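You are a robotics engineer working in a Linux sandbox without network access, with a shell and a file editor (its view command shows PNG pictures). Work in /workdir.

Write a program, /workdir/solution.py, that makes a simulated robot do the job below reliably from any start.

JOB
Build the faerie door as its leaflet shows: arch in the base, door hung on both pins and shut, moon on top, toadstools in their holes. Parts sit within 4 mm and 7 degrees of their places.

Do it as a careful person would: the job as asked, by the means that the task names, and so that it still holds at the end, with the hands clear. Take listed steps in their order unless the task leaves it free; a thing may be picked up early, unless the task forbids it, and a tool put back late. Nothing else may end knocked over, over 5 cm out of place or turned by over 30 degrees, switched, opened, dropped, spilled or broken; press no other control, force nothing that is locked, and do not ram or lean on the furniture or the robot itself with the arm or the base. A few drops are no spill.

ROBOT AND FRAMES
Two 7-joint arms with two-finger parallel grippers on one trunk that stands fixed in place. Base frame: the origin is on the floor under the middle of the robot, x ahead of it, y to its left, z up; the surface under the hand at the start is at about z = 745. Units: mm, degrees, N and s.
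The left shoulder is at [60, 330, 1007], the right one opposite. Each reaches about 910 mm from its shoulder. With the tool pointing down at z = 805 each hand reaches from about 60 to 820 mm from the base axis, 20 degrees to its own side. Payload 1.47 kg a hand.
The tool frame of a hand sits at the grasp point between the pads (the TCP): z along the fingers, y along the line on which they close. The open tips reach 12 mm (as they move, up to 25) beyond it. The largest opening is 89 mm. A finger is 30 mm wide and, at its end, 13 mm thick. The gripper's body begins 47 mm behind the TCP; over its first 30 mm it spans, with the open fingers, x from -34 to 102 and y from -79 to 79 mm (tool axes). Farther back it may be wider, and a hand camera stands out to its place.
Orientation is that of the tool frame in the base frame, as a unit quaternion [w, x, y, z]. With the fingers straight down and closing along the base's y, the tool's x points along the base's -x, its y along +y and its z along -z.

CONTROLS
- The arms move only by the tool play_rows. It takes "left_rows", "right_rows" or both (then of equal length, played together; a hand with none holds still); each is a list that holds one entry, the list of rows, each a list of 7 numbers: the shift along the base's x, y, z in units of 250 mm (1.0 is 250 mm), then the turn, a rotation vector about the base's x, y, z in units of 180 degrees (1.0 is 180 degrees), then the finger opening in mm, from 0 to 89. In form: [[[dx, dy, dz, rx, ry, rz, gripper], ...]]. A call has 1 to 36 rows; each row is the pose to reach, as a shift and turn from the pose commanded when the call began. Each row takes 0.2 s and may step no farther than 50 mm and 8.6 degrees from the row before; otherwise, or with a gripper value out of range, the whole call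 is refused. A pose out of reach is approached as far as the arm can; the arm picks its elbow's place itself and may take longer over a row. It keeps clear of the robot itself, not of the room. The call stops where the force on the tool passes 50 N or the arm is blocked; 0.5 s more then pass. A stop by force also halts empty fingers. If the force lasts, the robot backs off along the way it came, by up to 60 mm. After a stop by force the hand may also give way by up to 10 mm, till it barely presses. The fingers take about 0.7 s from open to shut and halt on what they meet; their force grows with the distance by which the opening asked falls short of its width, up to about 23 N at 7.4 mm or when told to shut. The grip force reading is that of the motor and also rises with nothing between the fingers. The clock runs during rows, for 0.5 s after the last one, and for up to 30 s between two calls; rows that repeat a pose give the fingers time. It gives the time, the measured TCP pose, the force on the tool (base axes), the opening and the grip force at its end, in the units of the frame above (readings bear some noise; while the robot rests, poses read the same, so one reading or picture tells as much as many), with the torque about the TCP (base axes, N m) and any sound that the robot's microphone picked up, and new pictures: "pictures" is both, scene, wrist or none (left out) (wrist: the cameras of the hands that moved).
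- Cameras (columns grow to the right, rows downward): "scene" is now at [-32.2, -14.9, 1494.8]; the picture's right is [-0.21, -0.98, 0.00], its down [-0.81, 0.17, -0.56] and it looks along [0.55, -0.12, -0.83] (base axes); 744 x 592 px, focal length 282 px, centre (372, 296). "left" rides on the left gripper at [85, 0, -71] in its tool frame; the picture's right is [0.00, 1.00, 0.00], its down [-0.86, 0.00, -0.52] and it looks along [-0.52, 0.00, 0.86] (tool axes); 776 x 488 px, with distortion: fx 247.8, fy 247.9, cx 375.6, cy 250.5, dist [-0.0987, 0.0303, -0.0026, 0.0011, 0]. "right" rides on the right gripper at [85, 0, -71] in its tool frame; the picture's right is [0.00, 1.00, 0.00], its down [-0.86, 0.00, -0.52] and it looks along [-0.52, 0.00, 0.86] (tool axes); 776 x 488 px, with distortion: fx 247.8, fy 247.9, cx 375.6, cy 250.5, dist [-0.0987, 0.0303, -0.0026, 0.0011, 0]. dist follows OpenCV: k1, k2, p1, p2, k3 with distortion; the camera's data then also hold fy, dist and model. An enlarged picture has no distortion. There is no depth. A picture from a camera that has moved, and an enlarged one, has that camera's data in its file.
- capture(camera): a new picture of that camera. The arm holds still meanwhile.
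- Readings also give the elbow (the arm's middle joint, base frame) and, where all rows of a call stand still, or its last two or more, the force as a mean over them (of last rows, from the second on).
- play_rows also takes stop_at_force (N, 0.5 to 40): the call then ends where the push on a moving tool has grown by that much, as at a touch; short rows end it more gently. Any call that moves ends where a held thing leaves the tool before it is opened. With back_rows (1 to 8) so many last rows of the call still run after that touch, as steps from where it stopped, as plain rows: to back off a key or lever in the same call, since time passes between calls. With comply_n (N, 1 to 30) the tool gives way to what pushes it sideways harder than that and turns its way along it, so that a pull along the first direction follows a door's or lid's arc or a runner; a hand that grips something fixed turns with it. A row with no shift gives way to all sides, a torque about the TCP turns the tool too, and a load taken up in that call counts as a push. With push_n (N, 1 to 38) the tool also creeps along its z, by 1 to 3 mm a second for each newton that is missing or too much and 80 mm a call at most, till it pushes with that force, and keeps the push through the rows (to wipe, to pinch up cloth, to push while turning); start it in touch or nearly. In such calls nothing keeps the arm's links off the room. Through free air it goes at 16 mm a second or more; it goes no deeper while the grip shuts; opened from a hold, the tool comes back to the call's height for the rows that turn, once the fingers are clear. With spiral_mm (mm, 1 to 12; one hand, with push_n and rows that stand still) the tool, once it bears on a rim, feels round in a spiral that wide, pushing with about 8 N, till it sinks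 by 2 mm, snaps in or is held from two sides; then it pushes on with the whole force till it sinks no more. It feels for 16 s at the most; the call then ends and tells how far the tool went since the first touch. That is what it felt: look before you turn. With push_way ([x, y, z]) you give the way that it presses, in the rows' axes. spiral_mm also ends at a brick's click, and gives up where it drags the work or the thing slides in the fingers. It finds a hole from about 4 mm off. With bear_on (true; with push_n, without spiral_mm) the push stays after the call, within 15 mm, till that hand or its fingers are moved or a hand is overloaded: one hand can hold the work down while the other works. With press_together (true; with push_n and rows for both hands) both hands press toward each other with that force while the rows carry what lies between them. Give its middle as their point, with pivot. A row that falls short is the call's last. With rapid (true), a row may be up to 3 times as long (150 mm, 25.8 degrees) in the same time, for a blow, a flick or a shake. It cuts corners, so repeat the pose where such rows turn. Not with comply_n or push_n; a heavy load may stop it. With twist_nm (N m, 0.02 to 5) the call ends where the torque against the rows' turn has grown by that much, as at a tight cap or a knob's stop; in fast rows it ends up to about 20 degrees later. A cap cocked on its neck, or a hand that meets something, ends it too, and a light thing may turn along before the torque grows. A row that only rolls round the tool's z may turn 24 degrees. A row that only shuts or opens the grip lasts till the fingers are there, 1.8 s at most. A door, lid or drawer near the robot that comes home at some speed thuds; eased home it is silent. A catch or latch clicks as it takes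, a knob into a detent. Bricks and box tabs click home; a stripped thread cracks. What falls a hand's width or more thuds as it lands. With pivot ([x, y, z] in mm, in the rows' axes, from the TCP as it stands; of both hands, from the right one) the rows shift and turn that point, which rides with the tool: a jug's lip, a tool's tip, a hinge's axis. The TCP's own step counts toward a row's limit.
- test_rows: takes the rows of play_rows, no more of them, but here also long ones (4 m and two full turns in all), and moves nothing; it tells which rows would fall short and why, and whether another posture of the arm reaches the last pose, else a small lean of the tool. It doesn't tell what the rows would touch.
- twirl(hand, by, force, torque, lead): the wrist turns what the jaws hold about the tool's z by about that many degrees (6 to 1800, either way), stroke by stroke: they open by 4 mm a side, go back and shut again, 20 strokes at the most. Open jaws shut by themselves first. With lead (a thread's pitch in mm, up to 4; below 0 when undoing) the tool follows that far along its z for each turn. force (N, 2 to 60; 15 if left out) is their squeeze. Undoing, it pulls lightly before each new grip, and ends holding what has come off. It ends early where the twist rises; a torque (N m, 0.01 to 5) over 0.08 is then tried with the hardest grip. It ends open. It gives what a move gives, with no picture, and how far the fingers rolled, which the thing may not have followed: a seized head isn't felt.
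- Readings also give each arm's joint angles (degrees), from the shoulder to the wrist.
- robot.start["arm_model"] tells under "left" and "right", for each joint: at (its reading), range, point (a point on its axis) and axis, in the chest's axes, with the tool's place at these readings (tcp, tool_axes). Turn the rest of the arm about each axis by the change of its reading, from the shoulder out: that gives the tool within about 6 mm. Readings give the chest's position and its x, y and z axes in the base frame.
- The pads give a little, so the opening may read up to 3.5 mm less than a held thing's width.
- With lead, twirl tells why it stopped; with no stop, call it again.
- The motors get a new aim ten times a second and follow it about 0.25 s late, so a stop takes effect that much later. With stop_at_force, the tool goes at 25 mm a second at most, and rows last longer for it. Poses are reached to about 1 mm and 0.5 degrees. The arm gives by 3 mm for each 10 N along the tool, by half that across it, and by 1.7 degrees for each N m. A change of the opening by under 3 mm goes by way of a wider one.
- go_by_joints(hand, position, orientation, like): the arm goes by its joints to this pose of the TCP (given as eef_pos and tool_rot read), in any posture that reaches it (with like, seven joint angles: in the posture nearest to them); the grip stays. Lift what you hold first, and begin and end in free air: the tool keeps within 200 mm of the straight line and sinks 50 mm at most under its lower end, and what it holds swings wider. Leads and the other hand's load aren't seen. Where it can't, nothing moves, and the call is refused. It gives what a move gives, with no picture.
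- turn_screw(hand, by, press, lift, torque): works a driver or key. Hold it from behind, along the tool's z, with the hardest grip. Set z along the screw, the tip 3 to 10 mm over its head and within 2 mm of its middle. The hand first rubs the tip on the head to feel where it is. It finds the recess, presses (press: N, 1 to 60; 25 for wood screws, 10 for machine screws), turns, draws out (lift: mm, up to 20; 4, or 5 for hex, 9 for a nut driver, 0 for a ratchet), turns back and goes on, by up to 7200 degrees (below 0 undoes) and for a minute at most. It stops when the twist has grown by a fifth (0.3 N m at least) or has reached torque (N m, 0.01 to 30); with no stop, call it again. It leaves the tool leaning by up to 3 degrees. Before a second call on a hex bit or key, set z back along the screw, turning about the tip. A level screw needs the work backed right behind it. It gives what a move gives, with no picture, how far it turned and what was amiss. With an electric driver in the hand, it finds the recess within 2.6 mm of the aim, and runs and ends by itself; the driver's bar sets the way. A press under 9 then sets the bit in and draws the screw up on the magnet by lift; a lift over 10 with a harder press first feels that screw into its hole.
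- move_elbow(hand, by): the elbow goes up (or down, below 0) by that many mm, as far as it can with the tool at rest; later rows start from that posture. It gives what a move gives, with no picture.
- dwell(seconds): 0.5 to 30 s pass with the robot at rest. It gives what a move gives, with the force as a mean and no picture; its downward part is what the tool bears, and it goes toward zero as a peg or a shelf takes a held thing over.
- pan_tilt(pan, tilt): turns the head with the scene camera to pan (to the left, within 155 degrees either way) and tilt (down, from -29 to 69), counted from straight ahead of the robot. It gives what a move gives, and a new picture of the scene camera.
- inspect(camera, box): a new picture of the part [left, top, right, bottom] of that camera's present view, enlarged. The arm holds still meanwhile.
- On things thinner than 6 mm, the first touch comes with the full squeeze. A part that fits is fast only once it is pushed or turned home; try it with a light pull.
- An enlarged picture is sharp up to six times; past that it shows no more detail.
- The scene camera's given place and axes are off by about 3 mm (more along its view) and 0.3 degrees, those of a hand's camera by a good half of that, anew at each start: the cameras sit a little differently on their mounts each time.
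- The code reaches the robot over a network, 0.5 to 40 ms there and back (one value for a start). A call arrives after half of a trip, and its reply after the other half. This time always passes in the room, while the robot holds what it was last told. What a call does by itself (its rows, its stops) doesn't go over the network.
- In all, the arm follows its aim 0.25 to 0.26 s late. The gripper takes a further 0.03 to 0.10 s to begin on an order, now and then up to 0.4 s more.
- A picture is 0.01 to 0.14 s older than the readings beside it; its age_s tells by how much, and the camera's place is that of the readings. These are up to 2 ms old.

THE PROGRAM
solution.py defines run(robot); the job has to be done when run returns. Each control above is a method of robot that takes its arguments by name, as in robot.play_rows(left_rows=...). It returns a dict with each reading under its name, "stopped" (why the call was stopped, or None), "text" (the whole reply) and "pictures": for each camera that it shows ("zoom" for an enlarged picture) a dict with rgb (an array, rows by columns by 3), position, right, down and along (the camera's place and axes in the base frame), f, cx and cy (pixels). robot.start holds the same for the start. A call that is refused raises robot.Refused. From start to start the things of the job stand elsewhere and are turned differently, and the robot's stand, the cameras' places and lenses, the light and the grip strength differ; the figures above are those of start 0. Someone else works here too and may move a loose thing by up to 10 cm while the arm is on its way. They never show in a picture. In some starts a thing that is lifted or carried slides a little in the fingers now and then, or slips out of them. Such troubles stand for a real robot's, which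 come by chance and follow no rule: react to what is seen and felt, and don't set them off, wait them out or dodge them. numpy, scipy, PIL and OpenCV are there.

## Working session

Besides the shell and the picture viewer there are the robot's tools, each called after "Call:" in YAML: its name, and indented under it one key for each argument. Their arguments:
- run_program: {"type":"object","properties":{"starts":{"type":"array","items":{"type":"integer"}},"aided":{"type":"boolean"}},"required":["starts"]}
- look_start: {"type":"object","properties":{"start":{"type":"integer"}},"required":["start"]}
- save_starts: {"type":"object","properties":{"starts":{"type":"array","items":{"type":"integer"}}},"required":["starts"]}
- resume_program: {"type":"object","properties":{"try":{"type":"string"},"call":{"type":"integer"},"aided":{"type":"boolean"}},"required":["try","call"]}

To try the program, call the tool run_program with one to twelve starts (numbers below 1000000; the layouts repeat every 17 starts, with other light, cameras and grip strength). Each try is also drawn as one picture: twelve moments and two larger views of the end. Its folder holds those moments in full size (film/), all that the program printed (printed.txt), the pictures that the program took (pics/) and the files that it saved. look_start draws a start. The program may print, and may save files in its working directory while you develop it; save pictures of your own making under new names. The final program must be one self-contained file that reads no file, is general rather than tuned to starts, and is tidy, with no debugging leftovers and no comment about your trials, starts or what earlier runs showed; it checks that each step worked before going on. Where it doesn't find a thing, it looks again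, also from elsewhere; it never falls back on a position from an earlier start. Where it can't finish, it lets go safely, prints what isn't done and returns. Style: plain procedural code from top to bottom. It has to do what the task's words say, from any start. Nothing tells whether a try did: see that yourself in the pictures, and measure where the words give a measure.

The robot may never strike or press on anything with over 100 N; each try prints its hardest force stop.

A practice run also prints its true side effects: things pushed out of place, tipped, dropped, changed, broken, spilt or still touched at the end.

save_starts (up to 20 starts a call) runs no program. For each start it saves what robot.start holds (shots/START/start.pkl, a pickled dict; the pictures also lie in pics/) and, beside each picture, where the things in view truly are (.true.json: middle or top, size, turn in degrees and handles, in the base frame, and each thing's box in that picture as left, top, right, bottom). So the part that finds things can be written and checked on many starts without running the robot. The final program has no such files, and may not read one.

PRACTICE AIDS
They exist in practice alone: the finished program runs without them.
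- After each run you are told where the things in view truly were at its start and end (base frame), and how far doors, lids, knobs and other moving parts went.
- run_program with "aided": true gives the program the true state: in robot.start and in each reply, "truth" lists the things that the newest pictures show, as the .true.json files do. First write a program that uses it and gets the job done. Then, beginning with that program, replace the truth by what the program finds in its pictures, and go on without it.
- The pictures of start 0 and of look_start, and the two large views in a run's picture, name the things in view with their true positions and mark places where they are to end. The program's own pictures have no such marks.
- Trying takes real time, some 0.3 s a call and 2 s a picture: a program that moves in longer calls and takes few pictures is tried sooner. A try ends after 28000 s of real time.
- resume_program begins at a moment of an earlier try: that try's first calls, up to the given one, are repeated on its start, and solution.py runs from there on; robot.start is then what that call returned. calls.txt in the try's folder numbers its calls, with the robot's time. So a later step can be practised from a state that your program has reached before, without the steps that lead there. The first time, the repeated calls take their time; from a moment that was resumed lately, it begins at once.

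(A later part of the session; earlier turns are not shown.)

Call:
run_program:
  starts: [283,284,285,286,287,288,289,290,291,292,293,294]

```text
start 283: the program ran to its end; ended at 509 s after 238 calls; force stops 0; side effects: none; picture: runs/067_start283/film.png
truly, at the start (base frame, mm): mossy base middle [480.0, -65.0, 768.0], turned -134.0 degrees; stone arch middle [484.0, 213.0, 835.0], turned -92.0 degrees; teal faerie door middle [376.0, 225.0, 810.0], turned -92.0 degrees; gold moon topper middle [307.0, 163.0, 772.0], turned -128.0 degrees; red toadstool middle [322.0, -233.0, 783.0], turned 139.0 degrees; purple toadstool middle [408.0, 138.0, 783.0], turned 166.0 degrees; faerie door project board middle [416.0, 85.0, 755.0], turned -92.0 degrees; door leaflet middle [731.0, 200.0, 878.0], turned -89.0 degrees; purple t-shirt middle [431.0, -438.0, 783.0]; laundry tray middle [427.0, -430.0, 772.0], turned -90.0 degrees
truly, at the end (base frame, mm): mossy base middle [480.0, -65.0, 768.0], turned -134.0 degrees; stone arch middle [498.0, -82.0, 848.0], turned -134.0 degrees; teal faerie door middle [495.0, -69.0, 842.0], turned -134.0 degrees; gold moon topper middle [503.0, -87.0, 938.0], turned -134.0 degrees; red toadstool middle [413.0, -96.0, 805.0], turned 132.0 degrees; purple toadstool middle [510.0, 8.0, 796.0], turned 167.0 degrees; purple t-shirt middle [431.0, -438.0, 783.0]; folded green t-shirt middle [407.0, 505.0, 776.0], turned -89.0 degrees; laundry tray middle [427.0, -430.0, 772.0], turned -90.0 degrees; folded green t-shirt middle [417.0, 510.0, 755.0], turned -91.0 degrees
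The faerie door is built.
calls 238 pics 101 clock 509.1 real 419

start 284: the program ran to its end; ended at 524 s after 233 calls; force stops 0; side effects: none; picture: runs/067_start284/film.png
truly, at the start (base frame, mm): mossy base middle [506.0, -314.0, 768.0], turned -147.0 degrees; stone arch middle [594.0, 11.0, 835.0], turned -97.0 degrees; teal faerie door middle [487.0, 33.0, 810.0], turned -97.0 degrees; gold moon topper middle [496.0, -68.0, 772.0], turned -113.0 degrees; red toadstool middle [346.0, -216.0, 783.0], turned 123.0 degrees; purple toadstool middle [377.0, -92.0, 783.0], turned 131.0 degrees; faerie door project board middle [514.0, -110.0, 755.0], turned -97.0 degrees; purple t-shirt middle [531.0, -588.0, 783.0]; laundry tray middle [527.0, -580.0, 772.0], turned -90.0 degrees
truly, at the end (base frame, mm): mossy base middle [506.0, -314.0, 768.0], turned -147.0 degrees; stone arch middle [520.0, -335.0, 848.0], turned -147.0 degrees; teal faerie door middle [521.0, -322.0, 842.0], turned -146.0 degrees; gold moon topper middle [523.0, -341.0, 938.0], turned -147.0 degrees; red toadstool middle [435.0, -329.0, 805.0], turned 121.0 degrees; purple toadstool middle [552.0, -249.0, 796.0], turned 129.0 degrees; folded green t-shirt middle [507.0, 355.0, 776.0], turned -89.0 degrees; folded green t-shirt middle [517.0, 359.0, 755.0], turned -91.0 degrees; sign letter a middle [387.0, 547.0, 751.0], turned -70.0 degrees
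The faerie door is built.
calls 233 pics 98 clock 524.1 real 436

start 285: the program ran to its end; ended at 545 s after 263 calls; force stops 0; side effects: none; picture: runs/067_start285/film.png
truly, at the start (base frame, mm): mossy base middle [481.0, -158.0, 768.0], turned 161.0 degrees; stone arch middle [513.0, 103.0, 835.0], turned -94.0 degrees; teal faerie door middle [405.0, 119.0, 810.0], turned -94.0 degrees; gold moon topper middle [620.0, 96.0, 763.0], turned -90.0 degrees; red toadstool middle [305.0, -9.0, 792.0], turned -121.0 degrees; purple toadstool middle [365.0, -344.0, 774.0], turned -115.0 degrees; faerie door project board middle [440.0, -22.0, 755.0], turned -94.0 degrees; purple t-shirt middle [481.0, -538.0, 783.0]; laundry tray middle [477.0, -530.0, 772.0], turned -90.0 degrees; door leaflet middle [770.0, 159.0, 878.0], turned -97.0 degrees; folded green t-shirt middle [457.0, 405.0, 776.0], turned -89.0 degrees; folded green t-shirt middle [467.0, 410.0, 755.0], turned -91.0 degrees
truly, at the end (base frame, mm): mossy base middle [481.0, -158.0, 768.0], turned 161.0 degrees; stone arch middle [473.0, -182.0, 848.0], turned 161.0 degrees; teal faerie door middle [483.0, -174.0, 842.0], turned 161.0 degrees; gold moon topper middle [470.0, -188.0, 938.0], turned 161.0 degrees; red toadstool middle [425.0, -111.0, 805.0], turned -121.0 degrees; purple toadstool middle [560.0, -154.0, 796.0], turned -118.0 degrees; folded green t-shirt middle [457.0, 405.0, 776.0], turned -89.0 degrees; folded green t-shirt middle [467.0, 410.0, 755.0], turned -91.0 degrees
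The faerie door is built.
calls 263 pics 102 clock 544.8 real 460

start 286: the program ran to its end; ended at 538 s after 234 calls; force stops 0; side effects: none; picture: runs/067_start286/film.png
truly, at the start (base frame, mm): mossy base middle [544.0, -176.0, 768.0], turned -7.0 degrees; stone arch middle [480.0, 90.0, 835.0], turned -90.0 degrees; teal faerie door middle [372.0, 98.0, 810.0], turned -90.0 degrees; gold moon topper middle [251.0, -76.0, 763.0], turned 58.0 degrees; red toadstool middle [503.0, -50.0, 792.0], turned -34.0 degrees; purple toadstool middle [390.0, 16.0, 783.0], turned 121.0 degrees; faerie door project board middle [417.0, -40.0, 755.0], turned -90.0 degrees; door leaflet middle [732.0, 179.0, 878.0], turned -86.0 degrees; purple t-shirt middle [431.0, -538.0, 783.0]; laundry tray middle [427.0, -530.0, 772.0], turned -90.0 degrees; folded green t-shirt middle [407.0, 405.0, 776.0], turned -89.0 degrees; folded green t-shirt middle [417.0, 410.0, 755.0], turned -91.0 degrees
truly, at the end (base frame, mm): mossy base middle [544.0, -176.0, 768.0], turned -7.0 degrees; stone arch middle [548.0, -151.0, 848.0], turned -7.0 degrees; teal faerie door middle [539.0, -161.0, 842.0], turned -6.0 degrees; gold moon topper middle [548.0, -145.0, 938.0], turned -7.0 degrees; red toadstool middle [609.0, -211.0, 805.0], turned -31.0 degrees; purple toadstool middle [468.0, -195.0, 796.0], turned 117.0 degrees; folded green t-shirt middle [407.0, 405.0, 776.0], turned -89.0 degrees; folded green t-shirt middle [417.0, 410.0, 755.0], turned -91.0 degrees; purple t-shirt middle [431.0, -538.0, 783.0]
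The faerie door is built.
calls 234 pics 97 clock 538.3 real 443

start 287: the program ran to its end; ended at 625 s after 288 calls; force stops 0; side effects: none; picture: runs/067_start287/film.png
truly, at the start (base frame, mm): mossy base middle [489.0, -66.0, 768.0], turned -154.0 degrees; stone arch middle [488.0, 109.0, 835.0], turned -91.0 degrees; teal faerie door middle [380.0, 118.0, 810.0], turned -91.0 degrees; gold moon topper middle [262.0, 51.0, 763.0], turned 141.0 degrees; red toadstool middle [604.0, 148.0, 762.0], turned 98.0 degrees; purple toadstool middle [234.0, -173.0, 774.0], turned -16.0 degrees; faerie door project board middle [422.0, -20.0, 755.0], turned -91.0 degrees; folded green t-shirt middle [407.0, 455.0, 776.0], turned -89.0 degrees; folded green t-shirt middle [417.0, 460.0, 755.0], turned -91.0 degrees; purple t-shirt middle [431.0, -488.0, 783.0]; door leaflet middle [738.0, 209.0, 878.0], turned -89.0 degrees; laundry tray middle [427.0, -480.0, 772.0], turned -90.0 degrees
truly, at the end (base frame, mm): mossy base middle [489.0, -66.0, 768.0], turned -154.0 degrees; stone arch middle [500.0, -88.0, 848.0], turned -154.0 degrees; teal faerie door middle [503.0, -75.0, 842.0], turned -154.0 degrees; gold moon topper middle [503.0, -94.0, 938.0], turned -154.0 degrees; red toadstool middle [416.0, -72.0, 805.0], turned 110.0 degrees; purple toadstool middle [543.0, -7.0, 796.0], turned -11.0 degrees; folded green t-shirt middle [407.0, 455.0, 776.0], turned -89.0 degrees; folded green t-shirt middle [417.0, 460.0, 755.0], turned -91.0 degrees; purple t-shirt middle [431.0, -488.0, 783.0]; laundry tray middle [427.0, -480.0, 772.0], turned -90.0 degrees
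red: the red left the fingers
The faerie door is built.
calls 288 pics 123 clock 624.8 real 509

start 288: the program ran to its end; ended at 566 s after 270 calls; force stops 0; side effects: none; picture: runs/067_start288/film.png
truly, at the start (base frame, mm): mossy base middle [511.0, -66.0, 768.0], turned -172.0 degrees; stone arch middle [478.0, 102.0, 835.0], turned -90.0 degrees; teal faerie door middle [370.0, 111.0, 810.0], turned -90.0 degrees; gold moon topper middle [345.0, -332.0, 763.0], turned -19.0 degrees; red toadstool middle [302.0, -32.0, 792.0], turned 170.0 degrees; purple toadstool middle [236.0, -282.0, 774.0], turned 96.0 degrees; faerie door project board middle [414.0, -27.0, 755.0], turned -90.0 degrees; purple t-shirt middle [431.0, -538.0, 783.0]; laundry tray middle [427.0, -530.0, 772.0], turned -90.0 degrees; folded green t-shirt middle [407.0, 405.0, 776.0], turned -89.0 degrees; folded green t-shirt middle [417.0, 410.0, 755.0], turned -91.0 degrees
truly, at the end (base frame, mm): mossy base middle [511.0, -66.0, 768.0], turned -172.0 degrees; stone arch middle [514.0, -90.0, 848.0], turned -172.0 degrees; teal faerie door middle [520.0, -79.0, 842.0], turned -172.0 degrees; gold moon topper middle [515.0, -97.0, 938.0], turned 8.0 degrees; red toadstool middle [439.0, -50.0, 805.0], turned 170.0 degrees; purple toadstool middle [580.0, -27.0, 796.0], turned 100.0 degrees; folded green t-shirt middle [407.0, 405.0, 776.0], turned -89.0 degrees; folded green t-shirt middle [417.0, 410.0, 755.0], turned -91.0 degrees; purple t-shirt middle [431.0, -538.0, 783.0]
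The faerie door is built.
calls 270 pics 116 clock 565.5 real 477

start 289: the program ran to its end; ended at 607 s after 244 calls; force stops 0; side effects: none; picture: runs/067_start289/film.png
truly, at the start (base frame, mm): mossy base middle [449.0, -344.0, 768.0], turned -12.0 degrees; stone arch middle [502.0, -11.0, 835.0], turned -98.0 degrees; teal faerie door middle [396.0, 12.0, 810.0], turned -98.0 degrees; gold moon topper middle [492.0, -106.0, 772.0], turned -176.0 degrees; red toadstool middle [359.0, -208.0, 792.0], turned 141.0 degrees; purple toadstool middle [344.0, -21.0, 783.0], turned -62.0 degrees; purple t-shirt middle [431.0, -588.0, 783.0]; faerie door project board middle [421.0, -131.0, 755.0], turned -98.0 degrees; door leaflet middle [715.0, 87.0, 878.0], turned -90.0 degrees; laundry tray middle [427.0, -580.0, 772.0], turned -90.0 degrees
truly, at the end (base frame, mm): mossy base middle [449.0, -344.0, 768.0], turned -12.0 degrees; stone arch middle [455.0, -320.0, 848.0], turned -12.0 degrees; teal faerie door middle [445.0, -329.0, 842.0], turned -12.0 degrees; gold moon topper middle [457.0, -313.0, 938.0], turned 168.0 degrees; red toadstool middle [510.0, -385.0, 805.0], turned 143.0 degrees; purple toadstool middle [371.0, -358.0, 796.0], turned -62.0 degrees; folded green t-shirt middle [407.0, 355.0, 776.0], turned -89.0 degrees; folded green t-shirt middle [417.0, 360.0, 755.0], turned -91.0 degrees; half moon middle [372.0, 553.0, 751.0], turned -65.0 degrees
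The faerie door is built.
calls 244 pics 100 clock 606.4 real 493

start 290: the program ran to its end; ended at 542 s after 250 calls; force stops 0; side effects: none; picture: runs/067_start290/film.png
truly, at the start (base frame, mm): mossy base middle [437.0, -92.0, 768.0], turned -81.0 degrees; stone arch middle [490.0, 109.0, 835.0], turned -90.0 degrees; teal faerie door middle [382.0, 118.0, 810.0], turned -90.0 degrees; gold moon topper middle [247.0, -91.0, 763.0], turned 95.0 degrees; red toadstool middle [327.0, 129.0, 792.0], turned -171.0 degrees; purple toadstool middle [435.0, -266.0, 774.0], turned -134.0 degrees; faerie door project board middle [426.0, -20.0, 755.0], turned -90.0 degrees; folded green t-shirt middle [407.0, 455.0, 776.0], turned -89.0 degrees; door leaflet middle [727.0, 261.0, 878.0], turned -84.0 degrees; folded green t-shirt middle [417.0, 460.0, 755.0], turned -91.0 degrees; purple t-shirt middle [431.0, -488.0, 783.0]; laundry tray middle [427.0, -480.0, 772.0], turned -90.0 degrees
truly, at the end (base frame, mm): mossy base middle [437.0, -92.0, 768.0], turned -81.0 degrees; stone arch middle [462.0, -88.0, 848.0], turned -81.0 degrees; teal faerie door middle [450.0, -82.0, 842.0], turned -80.0 degrees; gold moon topper middle [468.0, -87.0, 938.0], turned 99.0 degrees; red toadstool middle [421.0, -164.0, 805.0], turned -165.0 degrees; purple toadstool middle [397.0, -24.0, 796.0], turned -135.0 degrees; folded green t-shirt middle [407.0, 455.0, 776.0], turned -89.0 degrees; folded green t-shirt middle [417.0, 460.0, 755.0], turned -91.0 degrees; purple t-shirt middle [431.0, -488.0, 783.0]; laundry tray middle [427.0, -480.0, 772.0], turned -90.0 degrees
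The faerie door is built.
calls 250 pics 106 clock 541.5 real 465

start 291: the program ran to its end; ended at 507 s after 234 calls; force stops 0; side effects: none; picture: runs/067_start291/film.png
truly, at the start (base frame, mm): mossy base middle [494.0, -282.0, 768.0], turned -96.0 degrees; stone arch middle [539.0, -56.0, 835.0], turned -96.0 degrees; teal faerie door middle [432.0, -36.0, 810.0], turned -96.0 degrees; gold moon topper middle [594.0, -32.0, 772.0], turned 75.0 degrees; red toadstool middle [315.0, -289.0, 792.0], turned 171.0 degrees; purple toadstool middle [614.0, -151.0, 774.0], turned -153.0 degrees; folded green t-shirt middle [457.0, 305.0, 776.0], turned -89.0 degrees; half moon middle [422.0, 503.0, 751.0], turned -65.0 degrees; sign letter i middle [512.0, 530.0, 751.0], turned -55.0 degrees; folded green t-shirt middle [467.0, 310.0, 755.0], turned -91.0 degrees; sign letter a middle [337.0, 497.0, 751.0], turned -70.0 degrees; sign letter e middle [422.0, 570.0, 751.0], turned -102.0 degrees; gibbous moon middle [342.0, 570.0, 751.0], turned -50.0 degrees; purple t-shirt middle [481.0, -638.0, 783.0]; gold scroll middle [514.0, 624.0, 752.0], turned -98.0 degrees; crescent moon middle [417.0, 640.0, 751.0], turned -120.0 degrees
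truly, at the end (base frame, mm): mossy base middle [494.0, -282.0, 768.0], turned -96.0 degrees; stone arch middle [519.0, -285.0, 848.0], turned -97.0 degrees; teal faerie door middle [509.0, -276.0, 842.0], turned -96.0 degrees; gold moon topper middle [525.0, -286.0, 938.0], turned 82.0 degrees; red toadstool middle [460.0, -347.0, 805.0], turned 99.0 degrees; purple toadstool middle [473.0, -206.0, 796.0], turned -153.0 degrees; folded green t-shirt middle [457.0, 305.0, 776.0], turned -89.0 degrees; folded green t-shirt middle [467.0, 310.0, 755.0], turned -91.0 degrees; half moon middle [422.0, 503.0, 751.0], turned -65.0 degrees; sign letter a middle [337.0, 497.0, 751.0], turned -70.0 degrees
The faerie door is built.
calls 234 pics 104 clock 506.4 real 435

start 292: the program ran to its end; ended at 494 s after 226 calls; force stops 0; side effects: none; picture: runs/067_start292/film.png
truly, at the start (base frame, mm): mossy base middle [504.0, -144.0, 768.0], turned 127.0 degrees; stone arch middle [486.0, 98.0, 835.0], turned -90.0 degrees; teal faerie door middle [378.0, 105.0, 810.0], turned -90.0 degrees; gold moon topper middle [235.0, -71.0, 763.0], turned 49.0 degrees; red toadstool middle [326.0, -48.0, 792.0], turned 18.0 degrees; purple toadstool middle [311.0, 36.0, 783.0], turned 171.0 degrees; faerie door project board middle [424.0, -32.0, 755.0], turned -90.0 degrees; folded green t-shirt middle [407.0, 405.0, 776.0], turned -89.0 degrees; purple t-shirt middle [431.0, -538.0, 783.0]; laundry tray middle [427.0, -530.0, 772.0], turned -90.0 degrees; folded green t-shirt middle [417.0, 410.0, 755.0], turned -91.0 degrees; door leaflet middle [737.0, 160.0, 878.0], turned -90.0 degrees
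truly, at the end (base frame, mm): mossy base middle [504.0, -144.0, 768.0], turned 127.0 degrees; stone arch middle [484.0, -159.0, 848.0], turned 127.0 degrees; teal faerie door middle [497.0, -158.0, 842.0], turned 127.0 degrees; gold moon topper middle [478.0, -162.0, 938.0], turned 127.0 degrees; red toadstool middle [484.0, -74.0, 805.0], turned 15.0 degrees; purple toadstool middle [571.0, -185.0, 796.0], turned 172.0 degrees; folded green t-shirt middle [407.0, 405.0, 776.0], turned -89.0 degrees; folded green t-shirt middle [417.0, 410.0, 755.0], turned -91.0 degrees; purple t-shirt middle [431.0, -538.0, 783.0]
The faerie door is built.
calls 226 pics 96 clock 493.6 real 435

start 293: the program ran to its end; ended at 524 s after 249 calls; force stops 0; side effects: none; picture: runs/067_start293/film.png
truly, at the start (base frame, mm): mossy base middle [560.0, -50.0, 768.0], turned -9.0 degrees; stone arch middle [531.0, 184.0, 835.0], turned -90.0 degrees; teal faerie door middle [423.0, 192.0, 810.0], turned -90.0 degrees; gold moon topper middle [463.0, 115.0, 772.0], turned -39.0 degrees; red toadstool middle [462.0, -212.0, 783.0], turned -55.0 degrees; purple toadstool middle [292.0, -29.0, 774.0], turned -140.0 degrees; faerie door project board middle [468.0, 54.0, 755.0], turned -90.0 degrees; door leaflet middle [762.0, 295.0, 878.0], turned -92.0 degrees; folded green t-shirt middle [457.0, 505.0, 776.0], turned -89.0 degrees; folded green t-shirt middle [467.0, 509.0, 755.0], turned -91.0 degrees; purple t-shirt middle [481.0, -438.0, 783.0]
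truly, at the end (base frame, mm): mossy base middle [560.0, -50.0, 768.0], turned -9.0 degrees; stone arch middle [564.0, -25.0, 848.0], turned -8.0 degrees; teal faerie door middle [555.0, -34.0, 842.0], turned -8.0 degrees; gold moon topper middle [565.0, -19.0, 938.0], turned -8.0 degrees; red toadstool middle [623.0, -86.0, 805.0], turned -54.0 degrees; purple toadstool middle [483.0, -67.0, 796.0], turned -146.0 degrees; folded green t-shirt middle [457.0, 505.0, 776.0], turned -89.0 degrees; purple t-shirt middle [481.0, -438.0, 783.0]; folded green t-shirt middle [467.0, 509.0, 755.0], turned -91.0 degrees; laundry tray middle [477.0, -430.0, 772.0], turned -90.0 degrees
The faerie door is built.
calls 249 pics 101 clock 524.0 real 435

start 294: the program ran to its end; ended at 694 s after 283 calls; force stops 0; side effects: toadstool red on the floor; picture: runs/067_start294/film.png
truly, at the start (base frame, mm): mossy base middle [509.0, -199.0, 768.0], turned -44.0 degrees; stone arch middle [489.0, 83.0, 835.0], turned -90.0 degrees; teal faerie door middle [380.0, 91.0, 810.0], turned -90.0 degrees; gold moon topper middle [338.0, -303.0, 752.0], turned -138.0 degrees; red toadstool middle [261.0, 58.0, 783.0], turned -77.0 degrees; purple toadstool middle [442.0, -33.0, 783.0], turned -170.0 degrees; faerie door project board middle [424.0, -47.0, 755.0], turned -90.0 degrees; door leaflet middle [693.0, 227.0, 878.0], turned -88.0 degrees; folded green t-shirt middle [407.0, 405.0, 776.0], turned -89.0 degrees; folded green t-shirt middle [417.0, 410.0, 755.0], turned -91.0 degrees; purple t-shirt middle [431.0, -538.0, 783.0]; laundry tray middle [427.0, -530.0, 772.0], turned -90.0 degrees
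truly, at the end (base frame, mm): mossy base middle [509.0, -199.0, 768.0], turned -44.0 degrees; stone arch middle [527.0, -182.0, 848.0], turned -44.0 degrees; teal faerie door middle [514.0, -184.0, 842.0], turned -44.0 degrees; gold moon topper middle [532.0, -177.0, 938.0], turned -46.0 degrees; red toadstool middle [330.0, 221.0, 37.0], turned -164.0 degrees; purple toadstool middle [442.0, -33.0, 783.0], turned -170.0 degrees; folded green t-shirt middle [407.0, 405.0, 776.0], turned -89.0 degrees; folded green t-shirt middle [417.0, 410.0, 755.0], turned -91.0 degrees; purple t-shirt middle [431.0, -538.0, 783.0]
red: the red left the fingers
The red is not to be found.
Not done: red, purple
calls 283 pics 111 clock 693.5 real 583
```

```bash
cd /workdir; awk '/fit_part red/{f=1} f' runs/067_start294/log.txt | grep -v 'sure 0\.[012]' | cut -c1-220 | head -48; tail -5 runs/067_start294/calls.txt | cut -c1-200
```

```text
173  345s  fit_part red 
173  345s   locate red 
174  348s    play r 27 <290.9,39.7,947.4 yaw-30.0 z(-0.224,0.129,-0.97)> e [ 0.7  0.5 -0.2] 0.3 F [-0.3 -0.3 -0.3] w 88.6 q [ 28  -4  22 125  18  62  71]   
176  352s    play r 26 <278.2,87.8,947.4 yaw60.0 z(-0.129,-0.224,-0.97)> e [-1.  -0.9 -0.3] 0.4 F [0.1 0.1 0.2] w 88.6 q [ 35  15  30 102  -6  80   8]   
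177  353s    measure red [#74,#75] <260.6,58.1,743.6 yaw92.6 z(-0.001,-0.001,1.00)> sure 0.82 moved [1.1 0.3] 
177  353s    measure red [#74,#75] <259.0,56.7,869.7 yaw92.6 z(0.025,0.021,-1.00)> sure 0.54 moved [3.1 1.9] 
177  353s   locate -> True
177  358s    plan_move red -> [right,grasp(0, 0, 0)c0<0.0,0.0,69.3 yaw90.0 z(0.000,0.000,-1.00)>,goal(base<68.0,-26.0,13.0 yaw180.0 z(0.000,0.000,1.00)>)] (5.0s)
177  358s   next_move red -> [red,right,grasp(0, 0, 0)c0<0.0,0.0,69.3 yaw90.0 z(0.000,0.000,-1.00)>,goal(base<68.0,-26.0,13.0 yaw180.0 z(0.000,0.000,1.00)>)] (5.0s)
177  358s   take right red grasp(0, 0, 0)c0<0.0,0.0,69.3 yaw90.0 z(0.000,0.000,-1.00)> 
179  363s    play r 38 <260.5,58.0,864.6 yaw-132.4 z(0.001,0.001,-1.00)> e [0.2 0.6 0.2] 0.3 F [ 0.4  1.  -0.6] w 62.1 q [  20    3   43  133   -3   45 -163]   
180  364s    measure red [#76] <261.4,58.3,743.6 yaw137.6 z(-0.001,-0.001,1.00)> sure 0.84 moved [0.8 0. ] 
181  364s    play r 1 <261.3,58.2,854.6 yaw-132.4 z(0.001,0.001,-1.00)> e [-0.2 -0.3  0.5] 0.4 F [-0.3  1.  -0.9] w 62.1 q [  20    4   43  133   -4   44 -162]   
182  365s    play r 11 <261.3,58.2,812.9 yaw-132.4 z(0.001,0.001,-1.00)> e [-0.4 -1.1 -0.5] 0.4 F [ 0.8  0.6 -0.2] w 62.1 q [  22   11   41  135  -12   37 -156] 4  
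183  365s    play r 1 <261.3,58.2,812.9 yaw-132.4 z(0.001,0.001,-1.00)> e [0.4 1.2 0.5] 0.4 F [ 1.1  0.  -0.7] w 62.1 q [  22   11   41  135  -13   37 -155] 4  
184  366s    play r 1 <261.3,58.2,812.9 yaw-132.4 z(0.001,0.001,-1.00)> e [-0.4 -0.4  0.5] 0.5 F [ 0.5 -0.8  0.2] w 62.1 q [  21   11   41  135  -12   37 -156] 4  
185  367s    play r 6 <260.9,57.8,813.4 yaw-132.7 z(-0.005,0.002,-1.00)> e [-0.5  0.   0.2] 0.1 F [-0.1 -1.  -0.7] w 47.6 q [  21   11   41  135  -12   37 -156]   
186  368s    play r 11 <260.4,57.8,838.6 yaw-132.7 z(-0.004,0.000,-1.00)> e [ 0.1  0.3 -0.9] 0.0 F [-0.4  0.2  0.1] w 47.6 q [  20    7   43  134   -7   41 -160]   
186  368s   put right goal(base<68.0,-26.0,13.0 yaw180.0 z(0.000,0.000,1.00)>) 
189  373s    hold red #77 [0.86, 0.64] shift [ 1.9 -0.9 -1.2] turn [ 0.9  1.  -0. ] [0.53, 0.53, 0.53] 
189  374s    route <260.5,58.1,837.7 yaw-132.7 z(-0.004,0.000,-1.00)> <539.1,-266.4,872.8 yaw-134.3 z(0.001,0.024,-1.00)> 87 1.9s
190  379s    HEARD heard: thud, thud
190  379s    !! put the red left the fingers
190  379s   recover 
191  380s    play r 14 <273.3,9.3,1083.4 yaw69.6 z(-0.005,0.011,-1.00)> e [1.8 0.  0.5] 0.2 F [-0.8 -0.4  0.3] w 0.1 q [ 22 -18  30 114  10  82 -21]   
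191  380s   survey 
192  382s    play r 20 <459.7,93.3,1015.4 yaw30.0 z(0.000,0.000,-1.00)> e [-2.4  0.4  0.2] 0.2 F [-0.1  0.6  0.3] w 89.1 q [ 24  23  29  81 -11  78  24]   
194  386s    play r 27 <475.9,-256.3,996.5 yaw-60.0 z(-0.129,0.224,-0.97)> e [ 0.3  0.4 -0.3] 0.3 F [ 0.1 -0.3 -0.1] w 89.1 q [ -3  -5   6 117  14  75  58]   
196  391s    play r 30 <372.7,-136.1,996.5 yaw-120.0 z(0.129,0.224,-0.97)> e [-0.1  0.1 -0.6] 0.4 F [ 0.1  0.1 -0.1] w 89.1 q [ -3 -34  26 144  28  59 127]   
198  393s    play r 7 <368.8,-142.9,1084.9 yaw-119.9 z(0.126,0.229,-0.97)> e [ 1.6 -0.8 -0.6] 0.2 F [-0.6 -0.3 -0.7] w 89.1 q [ -4 -36  22 131  25  74 130]   
201  397s    measure base [#80,#81,#82] <508.9,-199.5,754.1 yaw-44.3 z(0.000,0.000,1.00)> sure 0.61 moved [0.7 0. ] 
201  397s    measure board [#80,#81,#82] <424.3,-46.9,745.0 yaw-90.1 z(-0.000,0.000,1.00)> sure 0.34 moved [0.4 0. ] 
201  397s    align base [ 1.  -0.7 -0.7] [-0.02, -0.09, 0.02] 0.64
201  397s    measure leaflet [#83] <689.5,228.1,745.0 yaw-87.5 z(-0.000,0.000,1.00)> sure 0.37 moved [0.  0.2] 
201  398s    measure door [#80,#81,#82,#83] <522.0,-184.4,785.3 yaw-43.5 z(0.018,-0.006,1.00)> sure 0.53 moved [0.6 0.3] 
201  403s    search red -> [<675.6,7.5,779.8 yaw52.1 z(-0.782,0.623,0.01)>,0.04] (4.6s)
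201  403s    measure purple [#80,#81,#82,#83] <442.1,-33.6,753.5 yaw-108.9 z(0.007,0.016,1.00)> sure 0.54 moved [0.9 1.4] 
201  403s    measure moon [#80,#81,#82,#83] <531.7,-176.2,920.3 yaw136.1 z(-0.011,-0.016,1.00)> sure 0.67 moved [0.7 1.8] 
201  403s    measure arch [#80,#81,#82,#83] <531.8,-176.5,767.6 yaw-44.1 z(-0.005,0.002,1.00)> sure 0.69 moved [0.1 0.3] 
201  403s   locate red 
201  403s    survey 
203  407s     play r 14 <459.4,92.9,1015.4 yaw30.0 z(0.000,0.000,-1.00)> e [-0.1 -0.3  0.8] 0.2 F [-0.7 -0.9  0.4] w 89.1 q [39 21  9 82 -3 77 19]   
205  411s     play r 29 <372.4,-77.2,996.5 yaw120.0 z(0.129,-0.224,-0.97)> e [ 0.5  0.5 -0.1] 0.3 F [0.8 0.4 0. ] w 89.1 q [ 35 -11  11 124 -13  71 -70]   
207  415s     play r 35 <475.9,-136.6,996.5 yaw-60.0 z(-0.129,0.224,-0.97)> e [-0.4 -0.6 -0.8] 0.3 F [ 0.1  0.7 -0.6] w 89.1 q [ 15  -1   3 114  16  71  72]   
209  417s     play r 7 <479.3,-144.0,1084.7 yaw-59.7 z(-0.126,0.226,-0.97)> e [-0.4 -0.2 -1. ] 0.4 F [ 0.2 -0.4 -0.4] w 89.1 q [ 14  -2   2 100  15  85  74]   
212  421s     measure base [#84,#85,#86] <508.8,-199.6,754.1 yaw-44.2 z(0.000,0.000,1.00)> sure 0.69 moved [0.2 0.1] 
212  421s     measure board [#84,#85,#86] <424.4,-46.9,745.0 yaw-90.2 z(-0.000,0.000,1.00)> sure 0.39 moved [0.  0.1] 
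212  421s     align base [ 0.9 -0.9  0. ] [-0.07, -0.05, -0.09] 0.66
279 685.5 s inspect
280 687.5 s play_rows
281 692.5 s go_by_joints
282 693.5 s pan_tilt
283 693.5 s inspect
```

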